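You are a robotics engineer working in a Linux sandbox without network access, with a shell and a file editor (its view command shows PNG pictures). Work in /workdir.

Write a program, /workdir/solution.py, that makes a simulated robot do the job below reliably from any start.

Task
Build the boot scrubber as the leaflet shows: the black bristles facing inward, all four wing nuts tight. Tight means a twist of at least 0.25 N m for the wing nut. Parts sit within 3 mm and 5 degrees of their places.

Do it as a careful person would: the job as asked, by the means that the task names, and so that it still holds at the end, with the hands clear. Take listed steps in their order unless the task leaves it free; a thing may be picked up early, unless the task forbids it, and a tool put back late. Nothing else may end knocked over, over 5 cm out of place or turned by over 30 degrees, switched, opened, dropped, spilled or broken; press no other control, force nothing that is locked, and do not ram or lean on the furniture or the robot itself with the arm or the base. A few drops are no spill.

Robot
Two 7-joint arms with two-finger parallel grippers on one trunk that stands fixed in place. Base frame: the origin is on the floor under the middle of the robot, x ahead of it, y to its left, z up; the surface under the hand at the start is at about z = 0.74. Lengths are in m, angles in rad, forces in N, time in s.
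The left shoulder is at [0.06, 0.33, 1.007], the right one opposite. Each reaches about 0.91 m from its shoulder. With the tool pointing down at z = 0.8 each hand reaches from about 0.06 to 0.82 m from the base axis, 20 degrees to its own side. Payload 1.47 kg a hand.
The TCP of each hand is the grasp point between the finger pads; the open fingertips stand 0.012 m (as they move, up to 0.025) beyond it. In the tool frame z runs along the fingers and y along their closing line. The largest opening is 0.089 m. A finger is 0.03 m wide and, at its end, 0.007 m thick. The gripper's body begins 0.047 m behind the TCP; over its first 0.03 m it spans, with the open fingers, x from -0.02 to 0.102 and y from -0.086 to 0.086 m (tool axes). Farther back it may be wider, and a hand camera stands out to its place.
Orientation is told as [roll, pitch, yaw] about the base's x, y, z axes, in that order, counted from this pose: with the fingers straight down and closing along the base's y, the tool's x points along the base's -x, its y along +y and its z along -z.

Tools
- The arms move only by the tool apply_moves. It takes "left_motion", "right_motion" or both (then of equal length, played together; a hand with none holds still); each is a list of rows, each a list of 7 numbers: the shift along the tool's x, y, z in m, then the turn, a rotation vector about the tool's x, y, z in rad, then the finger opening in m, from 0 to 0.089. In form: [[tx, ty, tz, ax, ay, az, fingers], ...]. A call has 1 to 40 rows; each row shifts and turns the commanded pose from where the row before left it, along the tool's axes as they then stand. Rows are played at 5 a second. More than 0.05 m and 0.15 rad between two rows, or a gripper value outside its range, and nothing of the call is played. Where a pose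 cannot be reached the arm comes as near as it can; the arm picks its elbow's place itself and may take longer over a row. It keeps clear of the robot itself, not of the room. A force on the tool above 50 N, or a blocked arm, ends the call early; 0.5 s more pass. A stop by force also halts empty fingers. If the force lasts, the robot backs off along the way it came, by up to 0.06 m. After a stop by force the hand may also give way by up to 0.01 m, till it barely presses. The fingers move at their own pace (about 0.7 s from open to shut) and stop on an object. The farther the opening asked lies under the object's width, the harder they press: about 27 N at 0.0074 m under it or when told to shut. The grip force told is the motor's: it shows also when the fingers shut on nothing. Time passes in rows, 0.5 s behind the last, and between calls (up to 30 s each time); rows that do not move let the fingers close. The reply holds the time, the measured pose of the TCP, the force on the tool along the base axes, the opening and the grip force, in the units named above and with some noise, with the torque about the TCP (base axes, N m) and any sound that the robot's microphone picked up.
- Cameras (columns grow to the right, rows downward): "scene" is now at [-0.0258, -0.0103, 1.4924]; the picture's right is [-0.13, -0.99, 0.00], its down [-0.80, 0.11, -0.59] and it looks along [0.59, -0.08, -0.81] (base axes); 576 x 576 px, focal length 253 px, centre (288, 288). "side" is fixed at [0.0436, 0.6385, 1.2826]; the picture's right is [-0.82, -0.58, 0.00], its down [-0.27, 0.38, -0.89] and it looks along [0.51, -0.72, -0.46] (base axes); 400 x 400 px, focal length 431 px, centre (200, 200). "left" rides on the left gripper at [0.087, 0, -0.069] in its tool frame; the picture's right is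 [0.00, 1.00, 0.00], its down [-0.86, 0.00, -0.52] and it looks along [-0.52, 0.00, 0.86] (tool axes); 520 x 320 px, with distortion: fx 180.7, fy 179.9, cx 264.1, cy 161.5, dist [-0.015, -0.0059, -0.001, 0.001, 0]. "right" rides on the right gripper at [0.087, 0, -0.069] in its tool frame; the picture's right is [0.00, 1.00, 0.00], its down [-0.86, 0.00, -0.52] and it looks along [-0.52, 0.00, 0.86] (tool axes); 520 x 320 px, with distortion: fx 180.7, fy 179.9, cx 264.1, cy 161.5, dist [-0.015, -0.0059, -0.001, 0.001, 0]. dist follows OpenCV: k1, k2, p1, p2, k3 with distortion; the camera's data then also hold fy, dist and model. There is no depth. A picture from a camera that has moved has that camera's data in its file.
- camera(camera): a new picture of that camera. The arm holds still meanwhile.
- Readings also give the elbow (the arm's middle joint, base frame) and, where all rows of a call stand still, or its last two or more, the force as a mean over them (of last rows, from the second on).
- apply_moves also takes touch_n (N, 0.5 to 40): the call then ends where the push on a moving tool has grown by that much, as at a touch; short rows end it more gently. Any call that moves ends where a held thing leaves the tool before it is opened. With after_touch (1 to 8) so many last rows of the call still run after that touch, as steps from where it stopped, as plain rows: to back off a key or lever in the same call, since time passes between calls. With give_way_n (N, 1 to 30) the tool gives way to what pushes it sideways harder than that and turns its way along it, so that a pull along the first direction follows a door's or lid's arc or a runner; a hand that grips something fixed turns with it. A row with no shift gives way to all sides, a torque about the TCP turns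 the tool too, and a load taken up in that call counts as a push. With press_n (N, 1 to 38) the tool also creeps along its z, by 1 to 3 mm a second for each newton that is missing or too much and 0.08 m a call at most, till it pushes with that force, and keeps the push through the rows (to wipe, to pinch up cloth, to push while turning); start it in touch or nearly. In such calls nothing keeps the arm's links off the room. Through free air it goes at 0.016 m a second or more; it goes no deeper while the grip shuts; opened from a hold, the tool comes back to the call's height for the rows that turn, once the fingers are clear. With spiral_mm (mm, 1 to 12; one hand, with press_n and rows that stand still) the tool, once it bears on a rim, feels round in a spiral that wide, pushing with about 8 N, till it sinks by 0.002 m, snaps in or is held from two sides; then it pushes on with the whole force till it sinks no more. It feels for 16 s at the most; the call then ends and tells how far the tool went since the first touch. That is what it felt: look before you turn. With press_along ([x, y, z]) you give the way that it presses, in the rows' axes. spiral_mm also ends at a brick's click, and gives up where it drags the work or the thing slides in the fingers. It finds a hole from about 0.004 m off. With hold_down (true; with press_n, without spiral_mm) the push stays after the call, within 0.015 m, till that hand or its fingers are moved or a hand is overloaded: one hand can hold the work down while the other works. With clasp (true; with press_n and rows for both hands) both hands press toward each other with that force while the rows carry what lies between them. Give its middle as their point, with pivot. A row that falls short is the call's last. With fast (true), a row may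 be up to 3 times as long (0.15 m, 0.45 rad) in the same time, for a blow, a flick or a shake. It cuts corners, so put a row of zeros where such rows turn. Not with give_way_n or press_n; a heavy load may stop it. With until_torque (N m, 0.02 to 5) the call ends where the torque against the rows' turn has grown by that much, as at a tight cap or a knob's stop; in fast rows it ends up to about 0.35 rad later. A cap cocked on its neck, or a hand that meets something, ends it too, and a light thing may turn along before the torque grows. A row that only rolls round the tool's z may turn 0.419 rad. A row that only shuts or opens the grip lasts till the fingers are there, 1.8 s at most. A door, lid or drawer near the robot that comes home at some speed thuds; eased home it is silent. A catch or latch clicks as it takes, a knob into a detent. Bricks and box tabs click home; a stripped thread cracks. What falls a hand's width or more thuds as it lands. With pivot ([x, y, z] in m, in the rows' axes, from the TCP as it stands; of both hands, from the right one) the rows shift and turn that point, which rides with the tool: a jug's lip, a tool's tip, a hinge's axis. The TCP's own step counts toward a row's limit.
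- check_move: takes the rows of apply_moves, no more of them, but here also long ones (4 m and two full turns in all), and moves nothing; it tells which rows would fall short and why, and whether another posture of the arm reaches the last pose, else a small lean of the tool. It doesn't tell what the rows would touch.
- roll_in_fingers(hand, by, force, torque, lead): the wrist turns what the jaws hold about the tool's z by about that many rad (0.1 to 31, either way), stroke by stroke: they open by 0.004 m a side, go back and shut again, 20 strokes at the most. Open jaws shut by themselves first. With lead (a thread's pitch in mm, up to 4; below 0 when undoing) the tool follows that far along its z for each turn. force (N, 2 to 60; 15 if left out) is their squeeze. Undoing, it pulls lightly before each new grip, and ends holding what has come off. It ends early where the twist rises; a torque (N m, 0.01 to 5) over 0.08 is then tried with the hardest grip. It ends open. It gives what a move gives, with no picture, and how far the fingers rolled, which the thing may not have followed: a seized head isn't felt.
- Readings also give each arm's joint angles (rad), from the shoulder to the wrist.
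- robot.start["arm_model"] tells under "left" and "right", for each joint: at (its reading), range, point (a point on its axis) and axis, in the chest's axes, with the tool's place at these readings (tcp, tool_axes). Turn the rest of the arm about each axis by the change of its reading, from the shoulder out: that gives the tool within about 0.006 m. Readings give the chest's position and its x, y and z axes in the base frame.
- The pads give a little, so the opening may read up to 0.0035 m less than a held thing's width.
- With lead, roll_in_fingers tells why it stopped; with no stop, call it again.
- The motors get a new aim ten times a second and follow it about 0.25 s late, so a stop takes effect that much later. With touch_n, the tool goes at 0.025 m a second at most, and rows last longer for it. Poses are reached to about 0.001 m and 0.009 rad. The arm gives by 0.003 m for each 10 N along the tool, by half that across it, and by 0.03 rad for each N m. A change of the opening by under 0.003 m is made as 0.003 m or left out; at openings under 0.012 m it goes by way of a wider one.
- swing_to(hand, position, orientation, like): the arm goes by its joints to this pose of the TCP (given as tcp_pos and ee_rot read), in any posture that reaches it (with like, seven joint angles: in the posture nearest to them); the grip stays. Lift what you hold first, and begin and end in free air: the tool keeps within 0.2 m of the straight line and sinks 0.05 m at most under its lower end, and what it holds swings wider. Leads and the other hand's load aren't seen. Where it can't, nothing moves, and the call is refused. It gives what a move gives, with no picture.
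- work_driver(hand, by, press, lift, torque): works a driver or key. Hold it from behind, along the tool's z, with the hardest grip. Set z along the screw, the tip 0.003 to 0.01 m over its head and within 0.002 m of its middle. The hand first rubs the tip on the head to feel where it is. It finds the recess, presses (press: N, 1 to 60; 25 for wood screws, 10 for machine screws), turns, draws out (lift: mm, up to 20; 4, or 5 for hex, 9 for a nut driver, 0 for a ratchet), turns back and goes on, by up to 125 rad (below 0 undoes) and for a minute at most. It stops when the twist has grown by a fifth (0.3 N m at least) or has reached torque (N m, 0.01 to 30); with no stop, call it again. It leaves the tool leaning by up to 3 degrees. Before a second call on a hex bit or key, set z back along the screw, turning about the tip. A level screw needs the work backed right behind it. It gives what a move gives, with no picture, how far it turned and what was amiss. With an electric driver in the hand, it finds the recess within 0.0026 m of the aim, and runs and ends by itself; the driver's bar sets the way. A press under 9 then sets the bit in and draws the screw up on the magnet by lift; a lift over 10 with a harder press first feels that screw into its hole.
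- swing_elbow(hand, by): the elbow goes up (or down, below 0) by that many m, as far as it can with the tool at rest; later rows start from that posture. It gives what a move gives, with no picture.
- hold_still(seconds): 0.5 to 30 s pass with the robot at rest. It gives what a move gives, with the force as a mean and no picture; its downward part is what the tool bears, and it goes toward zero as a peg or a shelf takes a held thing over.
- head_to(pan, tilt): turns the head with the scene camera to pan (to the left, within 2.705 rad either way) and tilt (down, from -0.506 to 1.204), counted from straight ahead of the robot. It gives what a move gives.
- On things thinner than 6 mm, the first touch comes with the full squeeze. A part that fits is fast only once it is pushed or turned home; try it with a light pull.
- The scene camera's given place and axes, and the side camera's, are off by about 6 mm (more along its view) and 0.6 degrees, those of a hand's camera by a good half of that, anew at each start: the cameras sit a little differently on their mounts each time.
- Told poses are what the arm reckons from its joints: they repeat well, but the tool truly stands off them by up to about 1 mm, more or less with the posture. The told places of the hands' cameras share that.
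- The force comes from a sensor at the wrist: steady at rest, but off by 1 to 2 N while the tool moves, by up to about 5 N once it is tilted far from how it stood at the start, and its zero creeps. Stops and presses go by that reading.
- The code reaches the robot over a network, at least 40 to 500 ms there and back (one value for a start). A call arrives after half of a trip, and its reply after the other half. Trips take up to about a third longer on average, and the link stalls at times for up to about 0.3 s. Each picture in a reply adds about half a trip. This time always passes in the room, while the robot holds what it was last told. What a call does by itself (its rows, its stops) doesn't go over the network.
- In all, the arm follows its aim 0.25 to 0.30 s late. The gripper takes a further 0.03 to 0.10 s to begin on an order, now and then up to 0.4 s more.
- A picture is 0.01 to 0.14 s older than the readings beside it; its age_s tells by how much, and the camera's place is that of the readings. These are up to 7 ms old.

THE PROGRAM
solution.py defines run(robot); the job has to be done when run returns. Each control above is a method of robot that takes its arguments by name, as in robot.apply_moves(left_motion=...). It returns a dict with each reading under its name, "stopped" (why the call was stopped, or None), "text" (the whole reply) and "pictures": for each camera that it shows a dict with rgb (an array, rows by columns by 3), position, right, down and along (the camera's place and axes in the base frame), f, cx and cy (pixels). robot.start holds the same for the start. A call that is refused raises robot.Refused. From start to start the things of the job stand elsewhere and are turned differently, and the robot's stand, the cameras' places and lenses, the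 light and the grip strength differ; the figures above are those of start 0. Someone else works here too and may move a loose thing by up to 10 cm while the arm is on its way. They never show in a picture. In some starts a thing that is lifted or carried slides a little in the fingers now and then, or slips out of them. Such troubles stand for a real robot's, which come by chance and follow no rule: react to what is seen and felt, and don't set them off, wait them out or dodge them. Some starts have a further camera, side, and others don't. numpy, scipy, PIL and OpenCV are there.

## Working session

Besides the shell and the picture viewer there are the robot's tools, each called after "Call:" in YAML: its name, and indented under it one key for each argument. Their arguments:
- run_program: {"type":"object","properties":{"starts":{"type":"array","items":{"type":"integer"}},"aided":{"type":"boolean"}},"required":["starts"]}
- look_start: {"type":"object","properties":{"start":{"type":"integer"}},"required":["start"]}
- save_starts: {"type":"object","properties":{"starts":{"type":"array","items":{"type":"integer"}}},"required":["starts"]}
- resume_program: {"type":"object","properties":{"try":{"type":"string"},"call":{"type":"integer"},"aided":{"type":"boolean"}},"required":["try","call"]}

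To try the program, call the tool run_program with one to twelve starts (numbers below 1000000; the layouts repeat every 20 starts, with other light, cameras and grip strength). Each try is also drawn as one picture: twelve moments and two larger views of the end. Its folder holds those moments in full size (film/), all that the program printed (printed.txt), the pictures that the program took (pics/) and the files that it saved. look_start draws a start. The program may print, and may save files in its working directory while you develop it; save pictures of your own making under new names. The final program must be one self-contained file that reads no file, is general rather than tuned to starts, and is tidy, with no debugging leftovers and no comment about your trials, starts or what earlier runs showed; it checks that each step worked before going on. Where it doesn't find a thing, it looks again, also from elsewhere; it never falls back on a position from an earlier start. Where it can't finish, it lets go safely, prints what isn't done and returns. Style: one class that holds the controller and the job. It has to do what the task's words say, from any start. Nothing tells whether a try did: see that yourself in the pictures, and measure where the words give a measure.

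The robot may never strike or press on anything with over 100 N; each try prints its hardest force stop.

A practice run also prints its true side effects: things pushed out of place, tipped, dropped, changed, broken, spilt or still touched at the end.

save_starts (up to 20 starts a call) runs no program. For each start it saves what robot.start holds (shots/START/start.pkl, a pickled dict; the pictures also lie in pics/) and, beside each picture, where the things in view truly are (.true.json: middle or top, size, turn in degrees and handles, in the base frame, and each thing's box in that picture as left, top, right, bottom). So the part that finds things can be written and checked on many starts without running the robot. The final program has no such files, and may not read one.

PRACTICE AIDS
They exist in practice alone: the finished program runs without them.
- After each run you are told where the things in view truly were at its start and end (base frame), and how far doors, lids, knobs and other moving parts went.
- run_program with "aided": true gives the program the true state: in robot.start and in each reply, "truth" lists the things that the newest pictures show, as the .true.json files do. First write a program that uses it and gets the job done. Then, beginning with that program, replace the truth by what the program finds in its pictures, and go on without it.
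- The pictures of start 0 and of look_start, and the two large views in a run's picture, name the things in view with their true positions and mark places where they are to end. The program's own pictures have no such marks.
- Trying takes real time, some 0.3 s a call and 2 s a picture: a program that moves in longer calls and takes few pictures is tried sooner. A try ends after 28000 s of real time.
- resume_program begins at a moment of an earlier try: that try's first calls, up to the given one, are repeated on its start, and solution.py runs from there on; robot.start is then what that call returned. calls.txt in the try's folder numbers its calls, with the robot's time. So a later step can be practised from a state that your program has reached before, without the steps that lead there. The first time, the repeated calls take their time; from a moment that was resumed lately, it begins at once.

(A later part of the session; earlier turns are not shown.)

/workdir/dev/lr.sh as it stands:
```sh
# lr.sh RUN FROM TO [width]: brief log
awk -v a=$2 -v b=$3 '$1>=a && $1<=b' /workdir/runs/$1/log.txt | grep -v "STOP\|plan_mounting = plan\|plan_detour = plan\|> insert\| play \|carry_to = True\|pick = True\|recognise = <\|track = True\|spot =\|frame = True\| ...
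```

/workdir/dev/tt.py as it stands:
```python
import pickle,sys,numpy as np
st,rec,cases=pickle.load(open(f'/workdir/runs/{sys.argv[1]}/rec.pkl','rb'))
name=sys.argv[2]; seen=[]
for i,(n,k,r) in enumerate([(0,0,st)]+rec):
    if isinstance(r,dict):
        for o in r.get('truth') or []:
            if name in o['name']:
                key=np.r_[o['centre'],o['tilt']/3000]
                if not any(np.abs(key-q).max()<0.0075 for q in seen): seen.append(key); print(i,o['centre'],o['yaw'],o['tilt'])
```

```bash
cd /workdir/dev; sh lr.sh 015_start58 30 200 170 | grep -v "CHECK\|recognise\|plan_mounting = None" | head -50; python tt.py 015_start58 "sole"
```

```text
 30 p 12 83 > mount SO
 34 p 14 95 inspect SO<.591 -.162 .740 y-2 t0> ERR[0 0. 0.2] tt0
 35 p 14 95 PICK plan(right c0 seat0 ax1 w0.044 op0.068 gc0 <.591 -.162 .784 y-2 t180> tw3 -> <.556 .009 .796 y-0 t179> tw3.7)
 43 p 16 108 mh SO<.591 -.163 .759 y-2 t0> hold<.000 .000 -.044 y-180 t0> ERR[ 1 -0 -0.4] tt0
 45 p 17 113 mh SO<.556 .009 .804 y-0 t0> hold<.000 .000 -.044 y-180 t0> ERR[ 1 0. -0.8] tt1
 47 p 18 115 mh SO<.556 .009 .779 y-0 t0> hold<.000 .000 -.044 y-180 t0> ERR[ 0 -0 0.2] tt1
 49 p 18 122 lower = .000 
 49 p 18 122 insert SO<.558 .010 .752 y0 t0> hold<.000 .000 -.044 y-180 t0>
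 55 p 20 131 inspect SO<.557 .010 .752 y-0 t0> ERR[0 0 0.3] tt0
 55 p 20 131 seat_of = 0 SO<.557 .010 .752 y-0 t0>
 55 p 20 131 mount = None 
 55 p 20 131 > mount SO
 60 p 22 147 inspect SO<.660 .252 .739 y-16 t0> ERR[-0 -0 -0.3] tt0
 61 p 22 147 PICK plan(left c1 seat1 ax1 w0.044 op0.068 gc0 <.660 .252 .784 y-16 t180> tw3 -> <.557 .071 .796 y-0 t179> tw3.6)
 68 p 24 157 mh SO<.663 .252 .751 y-16 t6> hold<-.002 .000 -.053 y179 t6> ERR[-0. -0 -9.2] tt0
 69 p 24 162 carry_to = False SO<.567 .089 .740 y-2 t0>
 69 p 24 162 insert = False SO<.567 .089 .740 y-2 t0>
 73 p 26 169 inspect SO<.600 .060 .805 y-26 t152> ERR[-0 0 -0.7] tt152
 78 p 26 169 PICK plan(left c14 seatNone ax1 w0.059 op0.071 gc2 <.567 .084 .797 y-22 t168> tw3 -> <.484 .364 .782 y1 t150> tw3.4)
 85 p 27 190 pick = False SO<.600 .060 .805 y-26 t152>
 89 p 29 196 inspect SO<.602 .057 .806 y159 t155> ERR[-0 -1 -0.8] tt154
 90 p 29 196 PICK plan(left c14 seatNone ax1 w0.059 op0.083 gc2 <.642 .048 .805 y-17 t180> tw3 -> <.537 .335 .780 y-53 t148> tw2.4)
 99 p 30 220 pick = False SO<.602 .057 .806 y159 t154>
 103 p 32 225 inspect SO<.596 .057 .805 y-13 t159> ERR[-0 0. -0.9] tt160
 105 p 32 225 PICK plan(left c15 seatNone ax1 w0.056 op0.080 gc2 <.637 .050 .805 y-11 t180> tw3 -> <.566 .363 .781 y6 t143> tw3.4)
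 115 p 33 250 pick = False SO<.597 .056 .806 y-13 t160>
 119 p 35 256 inspect SO<.594 .057 .805 y-10 t165> ERR[-0 -0 -0.4] tt166
 122 p 35 256 PICK plan(left c15 seatNone ax1 w0.050 op0.074 gc2 <.616 .057 .816 y-8 t179> tw3 -> <.528 .403 .783 y127 t124> tw5.0)
 129 p 37 276 mh SO<.594 .061 .824 y-9 t170> hold<.023 .000 -.010 y-179 t170> ERR[-1 -1 -1.8] tt166
 135 p 37 299 set_down = None SO<.536 .378 .782 y120 t124>
 139 p 39 307 inspect SO<.549 .387 .766 y-60 t96> ERR[ 0 -0 -0. ] tt97
 142 p 39 307 PICK plan(left c7 seatNone ax2 w0.042 op0.066 gc1 <.518 .396 .779 y-61 t166> tw1 -> <.460 .000 .960 y-0 t135> tw3.5)
 149 p 41 325 mh SO<.551 .388 .781 y-60 t97> hold<-.018 -.021 -.024 y-179 t90> ERR[ 1. 1 -5.7] tt97
 149 p 41 325 > pass_on SO<.551 .388 .781 y-60 t97> plan(left c7 seatNone ax2 w0.042 op0.066 gc1 <.518 .396 .779 y-61 t166> tw1 -> <.460 .000 .960 y-0 t135> tw3.5)
 151 p 42 332 mh SO<.478 -.000 .929 y-8 t45> hold<-.018 -.021 -.022 y-179 t90> ERR[-1 -2. -3.2] tt45
 157 p 42 357 pass_on = plan(right c3 seat1 ax1 w0.044 op0.068 gc1 <.040 .000 .044 y0 t180> tw4 -> <.596 .071 .796 y-0 t179> tw3.8) SO<.478 -.000 .929 y-8 t45> hold<.040 
 159 p 43 360 mh SO<.548 .065 .845 y-1 t4> hold<.039 .000 -.047 y179 t0> ERR[-0 0 -1.6] tt5
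 161 p 44 362 mh SO<.550 .065 .832 y-1 t3> hold<.039 -.000 -.046 y179 t0> ERR[ 0 0 -1.1] tt4
 166 p 44 385 lower = .018 
 168 p 45 386 mh SO<.551 .063 .777 y-1 t3> hold<.039 -.000 -.046 y179 t0> ERR[ 0 0 -0.9] tt4
 172 p 45 398 lower = .018 
 174 p 46 399 mh SO<.552 .064 .777 y-1 t2> hold<.038 .000 -.045 y179 t0> ERR[ 0 -0 -0.8] tt3
 178 p 46 410 lower = .018 
 180 p 47 412 mh SO<.552 .064 .777 y-0 t2> hold<.038 -.000 -.045 y179 t0> ERR[ 1. -0. -0.3] tt3
 184 p 47 423 lower = .019 
 186 p 48 424 mh SO<.552 .064 .777 y-0 t2> hold<.038 -.000 -.045 y-180 t0> ERR[ 0 -0 -0.4] tt3
 190 p 48 436 lower = .019 
 192 p 49 437 mh SO<.552 .064 .778 y-0 t2> hold<.038 .000 -.045 y-179 t0> ERR[ 0 -0 -0.9] tt3
 196 p 49 449 lower = .019 
 197 p 49 450 insert = False SO<.552 .064 .778 y-0 t2> hold<.038 .000 -.045 y-179 t0>
0 [0.661, 0.253, 0.761] -106.0 0
0 [0.591, -0.162, 0.761] -92.0 0
42 [0.59, -0.163, 0.781] -92.0 0
44 [0.555, 0.009, 0.826] -90.0 0
46 [0.556, 0.01, 0.8] -90.0 1
49 [0.557, 0.01, 0.773] -90.0 0
67 [0.661, 0.253, 0.781] -106.0 0
69 [0.607, 0.068, 0.788] 67.0 152
113 [0.599, 0.061, 0.787] 81.0 167
128 [0.599, 0.063, 0.806] 83.0 166
130 [0.523, 0.352, 0.923] -160.0 127
131 [0.519, 0.37, 0.803] -150.0 123
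132 [0.52, 0.37, 0.779] -150.0 123
133 [0.519, 0.37, 0.77] -150.0 122
135 [0.531, 0.377, 0.764] -150.0 97
148 [0.532, 0.377, 0.785] -150.0 97
150 [0.48, -0.013, 0.948] 75.0 45
158 [0.549, 0.064, 0.868] 88.0 5
160 [0.55, 0.065, 0.855] 89.0 4
163 [0.551, 0.063, 0.812] 89.0 4
164 [0.551, 0.062, 0.793] 89.0 4
198 [0.552, 0.062, 0.824] 90.0 3
199 [0.574, -0.008, 0.817] 90.0 3
200 [0.578, -0.024, 0.815] 90.0 3
203 [0.578, -0.036, 0.797] 108.0 59
227 [0.576, -0.038, 0.803] 169.0 87
```

```bash
cd /workdir/dev; sh lr.sh 015_start51 85 260 170 | grep -v "CHECK\|recognise\|plan_mounting = None" | head -50; python tt.py 015_start51 "mud"
```

```text
 87 p 27 205 inspect SO<.625 .057 .752 y-1 t4> ERR[0 0 0.7] tt0
 87 p 27 205 seat_of = 1 SO<.625 .057 .752 y-1 t4>
 87 p 27 205 mount = None 
 87 p 27 205 > mount SO
 92 p 29 223 inspect SO<.611 .497 .739 y-6 t0> ERR[-0 0 -0.4] tt0
 93 p 29 223 PICK plan(left c1 seat0 ax1 w0.044 op0.068 gc0 <.611 .497 .784 y-6 t180> tw2 -> <.627 .118 .796 y-1 t179> tw3.5)
 100 p 31 236 mh SO<.611 .496 .759 y-7 t0> hold<.000 .000 -.044 y-180 t0> ERR[ 0 -0 -1. ] tt0
 102 p 32 243 mh SO<.627 .118 .801 y-2 t0> hold<.000 .000 -.048 y179 t0> ERR[-0 0 0.9] tt0
 104 p 33 246 mh SO<.628 .117 .777 y-1 t0> hold<.000 .000 -.048 y-180 t0> ERR[ 0. 0 -0.6] tt0
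 106 p 33 255 lower = -.000 
 106 p 33 255 insert SO<.628 .117 .751 y-2 t0> hold<.000 .000 -.048 y-180 t0>
 112 p 35 266 inspect SO<.627 .117 .751 y-2 t0> ERR[-0 0 -0.9] tt0
 112 p 35 266 seat_of = 0 SO<.627 .117 .751 y-2 t0>
 112 p 35 266 mount = None 
 112 p 35 266 > mount B
 116 p 37 276 inspect B<.467 .265 .742 y107 t0> ERR[ 0 0 -0.7] tt0
 117 p 37 276 PICK plan(left c3 seat0 ax1 w0.006 op0.032 gc0 <.465 .269 .786 y-72 t168> tw1 -> <.736 .087 .795 y-91 t168> tw1.8)
 124 p 39 293 mh B<.467 .265 .763 y107 t0> hold<.004 .000 -.043 y-0 t11> ERR[-0 0 -0.2] tt0
 126 p 40 299 mh B<.737 .082 .834 y87 t0> hold<.004 .000 -.043 y-0 t11> ERR[-0 -0 2. ] tt0
 128 p 41 303 mh B<.736 .082 .808 y88 t0> hold<.004 -.000 -.043 y-0 t11> ERR[-0 -0 1.8] tt0
 132 p 41 324 lower = .002 
 132 p 41 324 insert B<.736 .083 .753 y88 t0> hold<.004 -.000 -.043 y-0 t11>
 138 p 43 334 inspect B<.736 .075 .748 y88 t0> ERR[ 0 -7 -3.3] tt0
 144 p 43 334 PICK plan(left c4 seat0 ax1 w0.006 op0.032 gc2 <.731 .083 .806 y-91 t164> tw1 -> <.736 .089 .804 y-91 t168> tw1.8)
 151 p 45 350 mh B<.741 .080 .766 y89 t9> hold<.004 -.000 -.052 y-0 t11> ERR[ 1 -2 4.7] tt6
 153 p 46 354 mh B<.735 .080 .843 y89 t0> hold<.004 -.000 -.052 y0 t11> ERR[ 0 -4. 6.5] tt6
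 155 p 47 357 mh B<.736 .084 .807 y88 t0> hold<.004 -.000 -.052 y0 t11> ERR[ 0 -3 12.5] tt6
 161 p 47 383 lower = .024 
 161 p 47 383 insert B<.735 .081 .775 y88 t0> hold<.004 -.000 -.052 y0 t11>
 167 p 49 392 inspect B<.735 .082 .763 y89 t0> ERR[-0 -1 0.2] tt6
 170 p 49 392 PICK plan(left c4 seat0 ax1 w0.006 op0.032 gc1 <.730 .088 .812 y-90 t164> tw1 -> <.736 .088 .795 y-91 t168> tw1.8)
 177 p 51 406 mh B<.737 .085 .773 y90 t9> hold<.004 -.000 -.043 y-0 t11> ERR[ 0 -2 7.7] tt7
 179 p 52 409 mh B<.736 .080 .850 y89 t1> hold<.004 -.000 -.043 y-0 t11> ERR[ 0 -2 10.2] tt8
 181 p 53 413 mh B<.735 .086 .808 y89 t0> hold<.004 -.001 -.043 y-0 t11> ERR[ 1 -1 10. ] tt8
 187 p 53 438 lower = .024 
 189 p 54 440 mh B<.734 .085 .776 y88 t0> hold<.004 -.000 -.043 y-0 t11> ERR[ 0 -2 10.2] tt8
 195 p 54 461 lower = .025 
 197 p 55 462 mh B<.734 .087 .783 y89 t0> hold<.004 -.000 -.043 y-0 t11> ERR[ 0 -1 9.7] tt10
 201 p 55 475 lower = .026 
 203 p 56 476 mh B<.734 .087 .783 y89 t0> hold<.004 -.000 -.043 y-0 t11> ERR[ 0 -1 10.4] tt9
 207 p 56 490 lower = .025 
 209 p 57 491 mh B<.735 .087 .784 y89 t0> hold<.004 -.000 -.043 y0 t11> ERR[ 0 -1 9.5] tt9
 213 p 57 505 lower = .026 
 215 p 58 506 mh B<.734 .087 .784 y89 t0> hold<.004 -.000 -.043 y0 t11> ERR[-0 -1 10.2] tt9
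 219 p 58 519 lower = .025 
 220 p 58 520 insert = False B<.734 .087 .784 y89 t0> hold<.004 -.000 -.043 y0 t11>
 225 p 58 531 set_down = None B<.738 .081 .800 y91 t10>
 229 p 60 535 inspect B<.687 .081 .776 y-91 t79> ERR[ 1 -1 1.7] tt106
 232 p 60 544 PICK plan(right c11 seatNone ax2 w0.045 op0.058 gc1 <.704 .057 .804 y90 t164> tw2 -> <.460 .000 .960 y180 t135> tw0.4)
 239 p 61 562 pick = False B<.685 .083 .776 y-91 t79>
0 [0.467, 0.265, 0.766] -72.0 0
123 [0.468, 0.265, 0.786] -72.0 0
125 [0.737, 0.083, 0.855] -92.0 0
127 [0.737, 0.083, 0.829] -92.0 0
130 [0.737, 0.082, 0.803] -91.0 0
132 [0.736, 0.083, 0.775] -92.0 0
150 [0.736, 0.083, 0.784] -92.0 6
154 [0.736, 0.088, 0.817] -92.0 6
158 [0.736, 0.085, 0.795] -92.0 6
178 [0.736, 0.083, 0.863] -91.0 8
225 [0.708, 0.082, 0.779] -91.0 106
```

```bash
cd /workdir/dev; wc -l src/*; cat src/00_head.py src/10_shapes.py
```

```text
  102 src/00_head.py
  147 src/10_shapes.py
  145 src/20_pictures.py
  200 src/30_search.py
  183 src/40_plan.py
  763 src/50_job.py
 1540 total
"""Builds the boot scrubber: sole brushes, mud bar, side brushes, then four wing nuts."""
import functools
import itertools
from types import SimpleNamespace as Record

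import cv2
import numpy as np
from scipy import ndimage
from scipy.optimize import least_squares
from scipy.spatial import KDTree
from scipy.spatial.transform import Rotation

TABLE = 0.74                        # height of the bench top
SIDE = {"left": 1, "right": -1}
OTHER = {"left": "right", "right": "left"}
UP = np.array([0.0, 0.0, 1.0])
HAND_DOWN = np.diag([-1.0, 1.0, -1.0])

# How surfaces look. Bare steel is METAL where it mirrors the sky and MIRROR where it mirrors the bench.
BENCH, WOOD, FIBRE, BLACK, METAL, MIRROR, PLATE, ORANGE, PAPER, ROOM, UNSEEN = range(11)
# look, share; then against the bench: log brightness, spread; redness, its slope, spread; yellowness, spread
TINTS = [
    (BENCH, 0.8, 0.0, 0.16, 1.0, -0.35, 0.07, 0.0, 0.011),
    (BENCH, 0.2, -0.6, 0.45, 1.2, -0.35, 0.18, 0.0, 0.022),
    (WOOD, 0.5, 0.48, 0.17, 0.97, -1.2, 0.19, 0.058, 0.021),
    (WOOD, 0.3, -0.4, 0.4, 1.76, -0.65, 0.2, 0.067, 0.02),
    (WOOD, 0.2, -1.2, 0.35, 2.45, -0.55, 0.3, 0.096, 0.05),
    (FIBRE, 1.0, -0.65, 0.4, 1.85, -0.75, 0.28, 0.125, 0.046),
    (BLACK, 0.8, -2.0, 0.45, 0.1, 0.0, 0.22, 0.0, 0.04),
    (BLACK, 0.2, -1.2, 0.5, 0.8, 0.0, 0.5, 0.0, 0.05),
    (METAL, 0.55, 0.5, 0.3, 0.08, -0.1, 0.17, 0.008, 0.015),
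    (METAL, 0.45, -0.5, 0.5, 0.15, 0.0, 0.25, 0.04, 0.04),
    (MIRROR, 0.8, -0.65, 0.4, 1.1, -1.0, 0.4, 0.01, 0.027),
    (MIRROR, 0.2, -1.0, 0.5, 0.2, 0.0, 0.35, 0.06, 0.05),
    (PLATE, 0.85, -0.45, 0.35, -0.14, 0.0, 0.14, 0.092, 0.032),
    (PLATE, 0.15, -2.0, 0.5, 0.1, 0.0, 0.35, 0.09, 0.08),
    (ORANGE, 0.9, -0.05, 0.3, 1.42, -0.75, 0.18, 0.0, 0.018),
    (ORANGE, 0.1, -1.7, 0.35, 2.1, 0.0, 0.5, -0.1, 0.08),
    (PAPER, 0.6, 0.6, 0.25, 0.09, -0.1, 0.1, 0.02, 0.012),
    (PAPER, 0.4, -0.5, 0.6, 0.35, 0.1, 0.4, 0.035, 0.03),
]


# ---------------------------------------------------------------- poses

def spin(rotation_vector):
    if np.ndim(rotation_vector) == 1:
        return cv2.Rodrigues(np.array(rotation_vector, float))[0]
    return Rotation.from_rotvec(rotation_vector).as_matrix()


def pose(point=(0, 0, 0), axes=np.eye(3)):
    result = np.eye(4)
    result[:3, :3], result[:3, 3] = axes, point
    return result


def flat(x, y, z, yaw=0.0):
    return pose((x, y, z), spin(UP * yaw))


def shifted(place, by):
    return pose(place[:3, 3] + by, place[:3, :3])


def nudged(place, change):
    """The pose shifted by change[:3] and turned by change[3:], both in its own axes."""
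    return place @ pose(change[:3], spin(change[3:6]))


def carry(place, points):
    return points @ place[:3, :3].T + place[:3, 3]


def unit(vectors):
    return vectors / (np.linalg.norm(vectors, axis=-1, keepdims=True) + 1e-12)


def inverse(place):
    return pose(-place[:3, 3] @ place[:3, :3], place[:3, :3].T)


def tilt(place):
    return np.arccos(np.clip(place[2, 2], -1, 1))


def wrap(angle):
    return (angle + np.pi) % (2 * np.pi) - np.pi


def swing(start, end):
    """The smallest rotation vector that takes one direction to another."""
    normal = start[[1, 2, 0]] * end[[2, 0, 1]] - start[[2, 0, 1]] * end[[1, 2, 0]]
    return unit(normal) * np.arctan2(np.linalg.norm(normal), start @ end)


def gap(a, b):
    """Distance and angle between two poses."""
    cosine = (np.trace(a[:3, :3].T @ b[:3, :3]) - 1) / 2
    return np.linalg.norm(a[:3, 3] - b[:3, 3]), np.arccos(np.clip(cosine, -1, 1))


# ---------------------------------------------------------------- shapes (drawn in mm)

def prism(outline, low, high, look, order=(0, 1, 2), crisp=True):
    """A convex solid: the outline swept from low to high, its axes then put in that order."""
    n = len(outline)
    corners = np.array([(*q, z) for z in (low, high) for q in outline])[:, order] / 1000
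    faces = [list(range(n)), list(range(n, 2 * n))]
    faces += [[i, (i + 1) % n, (i + 1) % n + n, i + n] for i in range(n)]
    first = corners[[face[:3] for face in faces]]
    normals = unit(np.cross(first[:, 1] - first[:, 0], first[:, 2] - first[:, 1]))
    normals *= np.sign(((first[:, 0] - corners.mean(0)) * normals).sum(1))[:, None]
    edges = [edge for i in range(n) for edge in (
        (i, (i + 1) % n, 0, i + 2), (i + n, (i + 1) % n + n, 1, i + 2), (i, i + n, i + 2, (i - 1) % n + 2))]
    wire = np.vstack([np.linspace(corners[a], corners[b], 2 + int(np.linalg.norm(corners[a] - corners[b]) / 0.02))
                      for a, b, _, _ in edges])
    return Record(corners=corners, faces=faces, edges=edges, wire=np.unique(wire, axis=0), normals=normals,
                  offsets=(normals * first[:, 0]).sum(1), look=look, crisp=crisp)


def block(x, y, z, look, crisp=True):
    return prism([(x[0], y[0]), (x[1], y[0]), (x[1], y[1]), (x[0], y[1])], *z, look, crisp=crisp)


def rod(x, y, radius, z, look, crisp=True, sides=16):
    angles = np.arange(sides) * 2 * np.pi / sides
    return prism(np.c_[x + radius * np.cos(angles), y + radius * np.sin(angles)], *z, look, crisp=crisp)


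def depth_in(solid, points):
    return (solid.offsets - points @ solid.normals.T).min(-1)


def hidden(points, eye, solids):
    """Which of the points the solids hide from the eye."""
    sight = eye - points
    start = points + unit(sight) * 0.0006
    result = np.zeros(len(points), bool)
    for solid in solids:
        rate = sight @ solid.normals.T + 1e-12
        crossing = (solid.offsets - start @ solid.normals.T) / rate
        result |= np.where(rate < 0, crossing, 0).max(1) < np.where(rate > 0, crossing, 1).min(1)
    return result


def skin(solids, spacing):
    """Evenly spread surface points with their normals, areas and looks."""
    rows = []
    for solid in solids:
        for face, normal in zip(solid.faces, solid.normals):
            ring = solid.corners[face]
            along = unit(ring[1] - ring[0])
            basis = np.array([along, np.cross(normal, along)])
            plane = (ring - ring[0]) @ basis.T
            size = np.ptp(plane, axis=0)
            counts = np.maximum(np.round(size / spacing), 1).astype(int)
            grid = plane.min(0) + (np.indices(counts).reshape(2, -1).T + 0.5) * size / counts
            points = ring[0] + grid @ basis
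            keep = depth_in(solid, points) > -1e-6
            for other in solids:
                if other is not solid:
                    keep &= depth_in(other, points + normal * 0.0002) < 0
            rows += [(*q, *normal, np.prod(size / counts), solid.look) for q in points[keep]]
    rows = np.array(rows, np.float32)
    return Record(points=rows[:, :3], normals=rows[:, 3:6], areas=rows[:, 6], looks=rows[:, 7].astype(int))


def seams(solids, spacing):
    """Points along the crisp edges, with the edges' directions and their two faces' normals."""
    rows, creased = [], []
    for solid in (solid for solid in solids if solid.crisp):
        for a, b, one, two in solid.edges:
            start, step = solid.corners[a], solid.corners[b] - solid.corners[a]
            length = np.linalg.norm(step)
            count = max(round(length / spacing), int(length > 0.001))
            rows += [(start + step * (i + 0.5) / count, unit(step), solid.normals[one], solid.normals[two])
                     for i in range(count)]
            creased += [solid.look != PLATE and solid.normals[one] @ solid.normals[two] < 0.3] * count
    points, tangents, one, two = np.array(rows).reshape(-1, 4, 3).transpose(1, 0, 2)
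    return Record(points=points, tangents=tangents, faces=np.array([one, two]), creased=np.array(creased))


def shape(solids, spacing, seam_spacing=0.004, rolls=(0,)):
    """A thing's model. rolls are the angles about its x, in degrees, at which it can lie on the bench."""
    corners = np.vstack([solid.corners for solid in solids])
    return Record(solids=solids, corners=corners, middle=(corners.min(0) + corners.max(0)) / 2,
                  size=np.ptp(corners, axis=0), skin=skin(solids, spacing), seams=seams(solids, seam_spacing),
                  cloud=np.vstack([corners, skin(solids, max(spacing / 3, 0.005)).points]), sights=None,
                  hull=[block(*zip(corners.min(0) * 1000, corners.max(0) * 1000), BLACK)],
                  attitudes=spin(np.outer(np.radians(rolls), (1, 0, 0))))


def make_shapes():
    """The things on the bench. Each has x along its length and stands on z = 0."""
    both = (-1, 1)
    frame = [block((-124.8, 99.6), (-134.5, 134.5), (3, 11.3), PLATE), block((-99, 75), (-110, 110), (0, 3), PLATE, False)]
    for a, b in itertools.product(both, both):
        frame += [rod(74 * a, 31 * b, 3, (11, 32), METAL, sides=8),
                  rod(65 * a, 105 * b, 9.7, (11, 51), PLATE, sides=12),
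                  rod(65 * a, 105 * b, 3.5, (51, 108), METAL, sides=8),
                  block(sorted((-110 + 4 * a, -110 + 11 * a)), sorted((59 * b, 79 * b)), (11, 39), PLATE)]
    frame += [block((-114, -106), sorted((72 * b, 79 * b)), (11, 39), PLATE, False) for b in both]
    sole = [block((-90, 90), (-25, 25), (0, 18), WOOD), block((-57, 57), (-22, 22), (18, 42), FIBRE, False)]
    sole += [rod(74 * a, 0, 4.35, (-0.05, 18.05), BLACK) for a in both]
    side = [block((-90, 90), (-14, 14), (0, 40), WOOD), block((-45, 45), (14, 42), (3, 37), BLACK, False)]
    side += [rod(65 * a, 0, 4.35, (-0.05, 40.05), BLACK) for a in both]
    wing = np.array([(6, 10), (11, 18.5), (14, 20.5), (18, 21), (20.5, 15), (17, 8), (9, 3)])
    nut = [rod(0, 0, 9, (0, 10), METAL), rod(0, 0, 4, (-0.05, 10.05), BLACK, sides=12)]
    nut += [prism(wing * (a, 1), -2, 2, METAL, (0, 2, 1)) for a in both]
    board = [block((-115, 115), (-25, 25), (0, 8), ORANGE)]
    board += [rod(x, 0, 3, (8, 17), ORANGE, False, 6) for x in (-90, -30, 30, 90)]
    rest = [block((-50, 50), sorted((4 * a, 25 * a)), (0, 16), ORANGE) for a in both]
    leaflet = [prism([(0, 0), (135, 265), (137, 264), (2, 0)], -210, 210, PAPER, (2, 0, 1))]
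    return {"frame": shape(frame, 0.02), "sole brush": shape(sole, 0.011, rolls=(0, 90, 180)),
            "side brush": shape(side, 0.011, rolls=(0, 90, -90)),
            "mud bar": shape([block((-70, 70), (-3, 3), (0, 45), METAL)], 0.008, rolls=(0, 90)),
            "wing nut": shape(nut, 0.0028, 0.002, rolls=(0, 90, 123)), "peg board": shape(board, 0.013),
            "rest": shape(rest, 0.011), "leaflet": shape(leaflet, 0.03, 0.01)}


SHAPES = make_shapes()


def fingertip(width):
    """How far the fingers reach beyond the TCP at that opening."""
    return np.sqrt(0.055 ** 2 - (0.035465 - (0.0889 - width) / 2) ** 2) - 0.030039


def finger_solids(width):
    tip, inner = fingertip(width) * 1000, width * 500
    outlines = [[(0, 0), (7, 0), (7, -17), (0, -17)], [(0, -17), (11, -17), (11, -42), (0, -42)],
                [(0, -42), (14, -40), (42, -74), (42, -95), (3, -95)]]
    return [prism((np.array(outline) + (inner, tip)) * (side, 1), -half, half, BLACK, (2, 0, 1))
            for outline, half in zip(outlines, (14, 15, 16)) for side in (-1, 1)]


@functools.lru_cache(None)
def hand_solids(millimetres):
    """The fingers at that opening, then the palm, the camera, the gripper's body and the wrist, in the tool's axes."""
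    return finger_solids(millimetres / 1000) + [
        block((-22, 22), (-54, 54), (-80, -46), BLACK), block((60, 110), (-27, 27), (-115, -53), BLACK),
        block((-44, 70), (-56, 56), (-190, -80), BLACK), block((-64, 64), (-64, 64), (-310, -190), BLACK)]



def hand_points(opening):
    return np.vstack([solid.wire for solid in hand_solids(round(1000 * opening))])
```

```bash
cd /workdir/dev; cat src/20_pictures.py src/30_search.py
```

```text
# ---------------------------------------------------------------- pictures

def make_view(name, picture, correction):
    """A picture, freed of lens distortion, with its camera. The told place is kept apart from the corrected one."""
    left, _, right = np.linalg.svd(np.array([picture["right"], picture["down"], picture["along"]], float).T)
    told = pose(picture["position"], left @ right)
    focal = np.array([picture["f"], picture.get("fy", picture["f"])])
    centre = np.array([picture["cx"], picture["cy"]]) - 0.5
    rgb = picture["rgb"].astype(np.float32)
    matrix = np.array([[focal[0], 0, centre[0]], [0, focal[1], centre[1]], [0, 0, 1]])
    maps = cv2.initUndistortRectifyMap(matrix, np.array(picture.get("dist", np.zeros(5)), float), None, matrix,
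                                       rgb.shape[1::-1], cv2.CV_32FC1)
    rgb = cv2.remap(rgb, *maps, cv2.INTER_CUBIC, borderMode=cv2.BORDER_REPLICATE).clip(0, 255)
    return Record(name=name, rgb=rgb, told=told, place=nudged(told, correction), focal=focal, centre=centre,
                  tints=None, screens=[], blind=np.zeros(rgb.shape[:2], np.uint8))


def project(view, points, place=None):
    place = view.place if place is None else place
    local = (points - place[:3, 3]) @ place[:3, :3]
    return local[..., :2] / np.maximum(local[..., 2:], 0.005) * view.focal + view.centre


def ground(view, pixels, height):
    """Where the rays of these pixels come to that height."""
    rays = ((pixels - view.centre) / view.focal) @ view.place[:3, :2].T + view.place[:3, 2]
    return view.place[:3, 3] + rays * ((height - view.place[2, 3]) / np.minimum(rays[..., 2], -0.02))[..., None]


def sample(image, pixels, blend=cv2.INTER_LINEAR):
    """The image at a table of pixels, 0 outside it."""
    return cv2.remap(image, pixels.astype(np.float32), None, blend)


def paint(image, view, solid, place, value):
    """Fills the solid's outline in the image."""
    points = carry(place, solid.wire)
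    points = points[(points - view.place[:3, 3]) @ view.place[:3, 2] > 0.02]
    if len(points) > 2:
        pixels = np.round(project(view, points) * 4).astype(np.int32)
        cv2.fillConvexPoly(image, cv2.convexHull(pixels), int(value), shift=2)


def mask_hand(view, tool, width):
    """Marks the part of a hand camera's picture that the hand itself fills."""
    view.screens = [(hand_solids(round(width * 1000))[:6], tool)]
    for solid in view.screens[0][0]:
        paint(view.blind, view, solid, tool, 1)
    view.blind[-14:] = 1
    view.blind = cv2.dilate(view.blind, np.ones((3, 3), np.uint8))


def expected_looks(view, bench, things):
    """What each pixel should show if the things are where they are believed to be."""
    looks = np.full(view.blind.shape, ROOM, np.uint8)
    paint(looks, view, bench, np.eye(4), BENCH)
    layers = []
    for thing in things:
        for solid in SHAPES[thing.kind].solids:
            corners = carry(thing.place, solid.corners)
            distance = np.linalg.norm(corners.mean(0) - view.place[:3, 3])
            layers.append((corners[:, 2].max() > TABLE + 0.013, -distance, solid, thing.place))
    for *_, solid, place in sorted(layers, key=lambda layer: layer[:2]):
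        paint(looks, view, solid, place, solid.look)
    looks[view.blind > 0] = UNSEEN
    return looks


def find_edges(view, model, place, reach, screens=()):
    """Pairs the model's visible edge points with the picture's edges, up to reach pixels off."""
    eye = carry(inverse(place), view.place[:3, 3])
    facing = (model.seams.faces * unit(eye - model.seams.points)).sum(2)
    keep = (facing[0] * facing[1] < 0) | ((facing.min(0) > 0.15) & model.seams.creased)
    keep[keep] = ~hidden(model.seams.points[keep], eye, model.solids)
    points, tangents = model.seams.points[keep], model.seams.tangents[keep]
    world = carry(place, points)
    pixels = project(view, world)
    along = unit(project(view, carry(place, points + tangents * 0.0005)) - pixels)
    keep = (world - view.place[:3, 3]) @ view.place[:3, 2] > 0.02
    keep &= np.all((pixels > 5) & (pixels < np.array(view.blind.shape[::-1]) - (6, 14)), 1)
    framed = keep.sum()
    for solids, stand in view.screens + [(SHAPES[other.kind].solids, other.place) for other in screens]:
        back = inverse(stand)
        keep &= ~hidden(carry(back, world), carry(back, view.place[:3, 3]), solids)
    if not keep.any():
        return None
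    points, pixels, along = points[keep], pixels[keep], along[keep]
    across = along[:, ::-1] * (1, -1)
    steps = np.arange(-reach - 1.5, reach + 1.51, 0.25)
    line = pixels[:, None] + across[:, None] * steps[:, None]
    profile = np.mean([sample(view.rgb, line + along[:, None] * k, cv2.INTER_CUBIC) for k in (-0.7, 0, 0.7)], 0)
    slope = ndimage.gaussian_filter1d(profile, 2.2, axis=1, order=1) * 4
    strength = np.linalg.norm(slope, axis=2)
    peak = (strength >= np.roll(strength, 1, 1)) & (strength > np.roll(strength, -1, 1)) & (abs(steps) <= reach)
    best = (strength * peak * np.exp(-(steps / reach) ** 2)).argmax(1)
    rows = np.arange(len(best))
    before, top, after = (strength[rows, np.clip(best + k, 0, len(steps) - 1)] for k in (-1, 0, 1))
    offset = steps[best] + 0.125 * (before - after) / np.minimum(before - 2 * top + after, -1e-6)
    weight = np.clip((top / np.sqrt(profile[rows, best].mean(1).clip(0) + 20) - 0.4) / 1.2, 0, 1) * peak[rows, best]
    return Record(view=view, points=points, pixels=pixels + across * offset[:, None] * peak[rows, best, None],
                  across=across, weight=weight, rising=np.sign(slope[rows, best].sum(1)), framed=framed)


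def fit_edges(views, model, place, spread, reaches=(4, 2.5, 1.5), screens=(), mount=None, in_sight=0.0):
    """Fits a pose to the edges in the views. spread is how far each of its six parts may be off.

    With mount = (correction, spread) the camera's place on its mount is fitted too. Gives the pose, the share of
    its visible edge points that the pictures bear out, and the camera's correction. The share is marked down where
    the screens leave less than in_sight of the edges to be seen.
    """
    correction, mount_spread = mount or (np.zeros(6), np.zeros(6))
    spreads = np.r_[spread, mount_spread, 0.2]
    free = spreads > 0
    change = np.zeros(13)

    def spell_out(values):
        change[free] = values * spreads[free]
        return nudged(place, change)

    def misses(values):
        now = spell_out(values)
        return np.concatenate([
            ((project(e.view, carry(now, e.points), nudged(e.view.told, correction + change[6:12]) if mount else None)
              - e.pixels) * e.across).sum(1) + change[12] * e.rising for e in edges])

    def cost(values):
        miss = misses(values)
        return np.r_[weight * np.sign(miss) * np.sqrt(np.log1p((miss / softness) ** 2)), values]

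    values, support = np.zeros(free.sum()), 0.0
    for reach in reaches:
        edges = [find_edges(view, model, spell_out(values), reach, screens) for view in views]
        edges = [e for e in edges if e]
        if not edges:
            break
        weight, softness = np.concatenate([e.weight for e in edges]), reach / 3
        values = least_squares(cost, values, method="lm", diff_step=None, xtol=1e-3, ftol=1e-4, max_nfev=150).x
        borne_out = (abs(misses(values)) < 0.8) & (weight > 0.1)
        support = borne_out.sum() / max(len(borne_out), in_sight * sum(e.framed for e in edges), 15 * len(views))
        if mount:
            for view in views:
                view.place = nudged(view.told, correction + change[6:12])
    return spell_out(values), support, correction + change[6:12]


# ---------------------------------------------------------------- finding things

INSIDE, HALO = 150, 60              # points by which a pose is judged, on the thing and beside it


def colours(view):
    """Log brightness, red over blue and green over blue of every pixel."""
    logs = np.log(cv2.GaussianBlur(view.rgb, (0, 0), 0.7) + 6)
    return logs.mean(2), logs[..., 0] - logs[..., 2], logs[..., 1] - logs[..., 2]


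def against_bench(view, expected):
    """Brightness, redness and yellowness of every pixel, measured against the bench round it."""
    light, red, green = colours(view)
    warm = (red > 0.22) & (light > 3.0)
    if (warm & (expected == BENCH)).sum() > 500:
        warm &= expected == BENCH
    usual, abstain = [], np.indices(warm[4::8, 4::8].shape).sum(0) % 3 * 9 - 9     # evens out in a median
    for values, fallback in ((light, 4.6), (red, 0.56), (green - 0.6 * red, 0.0)):
        middle = np.median(values[warm]) if warm.any() else fallback
        coarse = np.where(warm[4::8, 4::8], values[4::8, 4::8], middle + abstain)
        coarse = ndimage.gaussian_filter(ndimage.median_filter(coarse, 13), 1.5)
        usual.append(cv2.resize(coarse.astype(np.float32), warm.shape[::-1]))
    return light - usual[0], red / np.maximum(usual[1], 0.25), green - 0.6 * red - usual[2]


def tint_odds(view, expected):
    """The log likelihood of each look at every pixel."""
    light, redness, yellow = against_bench(view, expected)
    tints = list(TINTS)
    if (expected == PLATE).sum() > 300:
        light1, red1, yellow1 = (np.median(c[expected == PLATE]) for c in (light, redness, yellow))
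        tints.append((PLATE, 1.0, light1, 0.35, red1, 0.0, 0.14, yellow1, 0.025))
    odds = np.full((UNSEEN + 1, *light.shape), 0.5, np.float32)
    for look, share, light1, spread1, red1, slope, spread2, yellow1, spread3 in tints:
        off = ((light - light1) / spread1) ** 2 + ((redness - red1 - slope * (light - light1)) / spread2) ** 2
        off = 1 / (1 + (off + ((yellow - yellow1) / spread3) ** 2) / 5) ** 2
        odds[look] += share / (spread1 * spread2 * spread3) * off * off
    grain = cv2.GaussianBlur(abs(light - cv2.GaussianBlur(light, (0, 0), 1.5)), (0, 0), 2.5)
    odds[FIBRE] *= np.clip(grain / 0.05, 0.3, 2) ** 2
    odds[ROOM] = odds[[BLACK, METAL, PLATE, PAPER]].max(0)
    return np.log(odds)


def evidence(view, model, bench, things):
    """For each look of the model: how much better it explains a pixel than what is known already."""
    expected = expected_looks(view, bench, things)
    if view.tints is None:
        view.tints = tint_odds(view, expected)
    known = np.take_along_axis(view.tints, expected[None].astype(int), 0)[0]
    known = np.where(expected == METAL, np.maximum(known, view.tints[MIRROR]), known)
    border = cv2.morphologyEx(expected, cv2.MORPH_GRADIENT, np.ones((5, 5), np.uint8)) > 0
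    ceiling = np.where(border | (expected == ROOM) | (expected == PAPER), 0.8, 3)
    gains = np.zeros((PAPER + 1, *expected.shape), np.float32)
    for look in {*model.skin.looks, *[MIRROR] * (METAL in model.skin.looks)}:
        gains[look] = np.clip(view.tints[look] - known, -3, ceiling) * (expected != UNSEEN)
    gains[:, [0, -1]] = gains[:, :, [0, -1]] = 0
    return Record(view=view, gains=gains)


def sights(model, directions=300):
    """For viewing directions all round: an even choice of the skin points seen, and a halo of points just beside them."""
    if model.sights is None:
        steps = np.arange(directions)
        height, angle = 1 - (2 * steps + 1) / directions, steps * np.pi * (3 - 5 ** 0.5)
        rays = np.c_[np.sqrt(1 - height ** 2)[:, None] * np.c_[np.cos(angle), np.sin(angle)], height]
        hide = model.skin
        beside = hide.points + hide.normals * (0.003 + model.size[0] / 25)
        chosen, areas = [], []
        for ray in rays:
            seen = hide.areas * np.maximum(hide.normals @ ray, 0)
            seen[seen > 0] *= ~hidden(hide.points[seen > 0], ray * 10, model.solids)
            clear = ~hidden(beside - ray, ray * 1000, model.solids) * (1.01 - abs(hide.normals @ ray))
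            chosen.append(np.r_[spread_over(seen, INSIDE), spread_over(clear, HALO) + len(beside)])
            areas.append(seen.sum() / INSIDE)
        chosen = np.array(chosen)
        model.sights = Record(rays=rays.astype(np.float32), chosen=chosen % len(beside), areas=np.array(areas),
                              points=np.vstack([hide.points, beside]).astype(np.float32)[chosen])
    return model.sights


def spread_over(weights, count):
    total = np.cumsum(weights)
    return np.searchsorted(total, (np.arange(count) + 0.5) / count * total[-1])


def match(clues, model, places, distances):
    """How well each pose explains the pictures: the summed gain, and the area it was summed over."""
    table, total, covered = sights(model), 0, 0
    axes, origins = places[:, :3, :3].astype(np.float32), places[:, :3, 3].astype(np.float32)
    for clue, usual in zip(clues, distances):
        camera = clue.view.place.astype(np.float32)
        eye = np.einsum("nij,ni->nj", axes, camera[:3, 3] - origins) - model.middle.astype(np.float32)
        sight = unit(eye)
        direction = (sight @ table.rays.T).argmax(1)
        chosen = table.chosen[direction]
        points = table.points[direction] @ (axes.transpose(0, 2, 1) @ camera[:3, :3])
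        points += ((origins - camera[:3, 3]) @ camera[:3, :3])[:, None]
        looks = model.skin.looks[chosen]
        if METAL in model.skin.looks:
            rise = (2 * (sight @ model.skin.normals.T) * (axes[:, 2] @ model.skin.normals.T)
                    - (sight * axes[:, 2]).sum(1)[:, None])
            mirrors = (np.take_along_axis(rise, chosen, 1) < -0.05) & (np.arange(INSIDE + HALO) < INSIDE)
            looks = np.where((looks == METAL) & mirrors, MIRROR, looks)
        depth = np.maximum(points[..., 2], 0.005)
        pixel = [(points[..., k] / depth * float(clue.view.focal[k]) + float(clue.view.centre[k] + 0.5))
                 .clip(0, clue.gains.shape[2 - k] - 1).astype(np.int32) for k in (0, 1)]
        gains = clue.gains[looks, pixel[1], pixel[0]]
        area = table.areas[direction] * (usual / np.linalg.norm(eye, axis=1)) ** 2
        total += (gains[:, :INSIDE].sum(1) - gains[:, INSIDE:].clip(0).sum(1) * INSIDE / HALO) * area
        covered += (gains[:, :INSIDE] != 0).sum(1) * area
    return total, covered


def guess_places(clues, model, attitudes, floors, near, radius, rng):
    """Poses in those attitudes, on those floors, each with a point of its skin on a pixel that favours it."""
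    count = len(attitudes)
    axes = Rotation.from_rotvec(np.outer(rng.uniform(0, 2 * np.pi, count), UP)).as_matrix() @ attitudes
    heights = floors - (axes[:, 2] @ model.corners.T).min(1)
    spots = []
    for clue in clues:
        best = cv2.blur(clue.gains.max(0), (2, 2))
        pixels = np.argwhere(best > 1.2)[:, ::-1]
        inside = np.linalg.norm(ground(clue.view, pixels, near[2])[:, :2] - near[:2], axis=1) < radius
        if inside.sum() > 3:
            spots.append((clue.view, pixels[inside]))
    if not spots:
        return np.zeros((0, 4, 4))
    candidates = rng.integers(len(model.skin.points), size=(count, 4))
    facing = np.einsum("nj,nkj->nk", axes[:, 2], model.skin.normals[candidates]).argmax(1)
    anchors = np.einsum("nij,nj->ni", axes, model.skin.points[candidates[np.arange(count), facing]])
    places = np.tile(np.eye(4), (count, 1, 1))
    places[:, :3, :3] = axes
    for k, (view, pixels) in enumerate(spots):
        part = slice(k, None, len(spots))
        chosen = pixels[rng.integers(len(pixels), size=len(heights[part]))]
        places[part, :3, 3] = ground(view, chosen, heights[part] + anchors[part, 2]) - anchors[part]
    return places


def climb(clues, model, places, freedom, rng, lines=40):
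    """Improves the best of the poses by ever smaller random steps; freedom holds the six step sizes."""
    middle = np.median(places[:, :3, 3], axis=0)
    distances = [np.linalg.norm(clue.view.place[:3, 3] - middle) for clue in clues]
    marks = np.concatenate([match(clues, model, places[k:k + 2000], distances)[0] for k in range(0, len(places), 2000)])
    brood = 8 * np.count_nonzero(freedom)
    for scale in 0.72 ** np.arange(10):
        places = places[np.argsort(-marks)[:max(3, round(lines * scale))]]
        steps = rng.normal(size=(len(places), brood, 6)) * freedom * scale
        steps *= rng.random(steps.shape) < 0.6
        steps[:, 0] = 0
        steps, young = steps.reshape(-1, 6), np.repeat(places, brood, 0)
        centres = young[:, :3, :3] @ model.middle + young[:, :3, 3] + steps[:, :3]
        young[:, :3, :3] = spin(np.outer(steps[:, 5], UP)) @ young[:, :3, :3] @ spin(steps[:, 3:] * (1, 1, 0))
        young[:, :3, 3] = centres - young[:, :3, :3] @ model.middle
        sunk = TABLE - 0.002 - (young[:, 2, :3] @ model.corners.T).min(1) - young[:, 2, 3]
        young[:, 2, 3] += np.maximum(sunk, 0)
        marks, areas = match(clues, model, young, distances)
        best = marks.reshape(-1, brood).argmax(1) + brood * np.arange(len(places))
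        places, marks, areas = young[best], marks[best], areas[best]
    best = marks.argmax()
    return Record(place=places[best], mark=marks[best] / len(clues) * 1e6, quality=marks[best] / (areas[best] + 1e-9))


def locate(views, kind, near, radius, bench, others, rng, floors, loose=False):
    """The best pose for a thing of that kind round a point: upright on one of the floors or, if loose, in any way."""
    model, count = SHAPES[kind], 8000 if loose else 3000
    clues = [evidence(view, model, bench, others) for view in views]
    attitudes, floors = np.tile(np.eye(3), (count, 1, 1)), rng.choice(floors, count)
    step, turn = model.size[0] / 12, 0.2 if model.size[0] > 0.1 else 0.5
    freedom = np.array([step, step, step / 2, 0.35, 0.6 * turn, turn]) * (1, 1, loose, loose, loose, 1)
    if loose:
        astray = rng.normal(size=(count, 3)) * (rng.random((count, 1)) < 0.4) * (0.6, 0.3, 0)
        attitudes = spin(astray) @ rng.choice(model.attitudes, count)
    places = guess_places(clues, model, attitudes, floors, near, radius, rng)
    places = places[inside_bench(bench, places[:, :3, :3] @ model.middle + places[:, :3, 3]) > 0]
    return climb(clues, model, places, freedom, rng) if len(places) else None


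def inside_bench(bench, points):
    """How far within the bench's outline the points lie."""
    return (bench.offsets[2:] - points @ bench.normals[2:].T).min(-1)


def find_bench(view):
    """The bench top as a solid: the rectangle round the wood-coloured part of its plane."""
    x, y = np.meshgrid(np.arange(0, 1.4, 0.005), np.arange(-1.2, 1.2, 0.005), indexing="ij")
    light, red, _ = colours(view)
    warm = sample(((red > 0.22) & (light > 3.4)).astype(np.float32), project(view, np.dstack([x, y, x * 0 + TABLE])))
    warm = cv2.morphologyEx((warm > 0.5).astype(np.uint8), cv2.MORPH_CLOSE, np.ones((5, 5), np.uint8))
    groups, count = ndimage.label(cv2.morphologyEx(warm, cv2.MORPH_OPEN, np.ones((21, 21), np.uint8)))
    sizes = np.bincount(groups.ravel(), minlength=2)
    top = np.isin(groups, 1 + np.flatnonzero(sizes[1:] > 0.3 * sizes[1:].max()))
    if not count:
        return None
    outline = cv2.boxPoints(cv2.minAreaRect(np.c_[x[top], y[top]].astype(np.float32) * 1000))
    outline = outline - unit(outline - outline.mean(0)) * 20.0
    return prism(outline.astype(float), TABLE * 1000 - 1, TABLE * 1000, BENCH)
```

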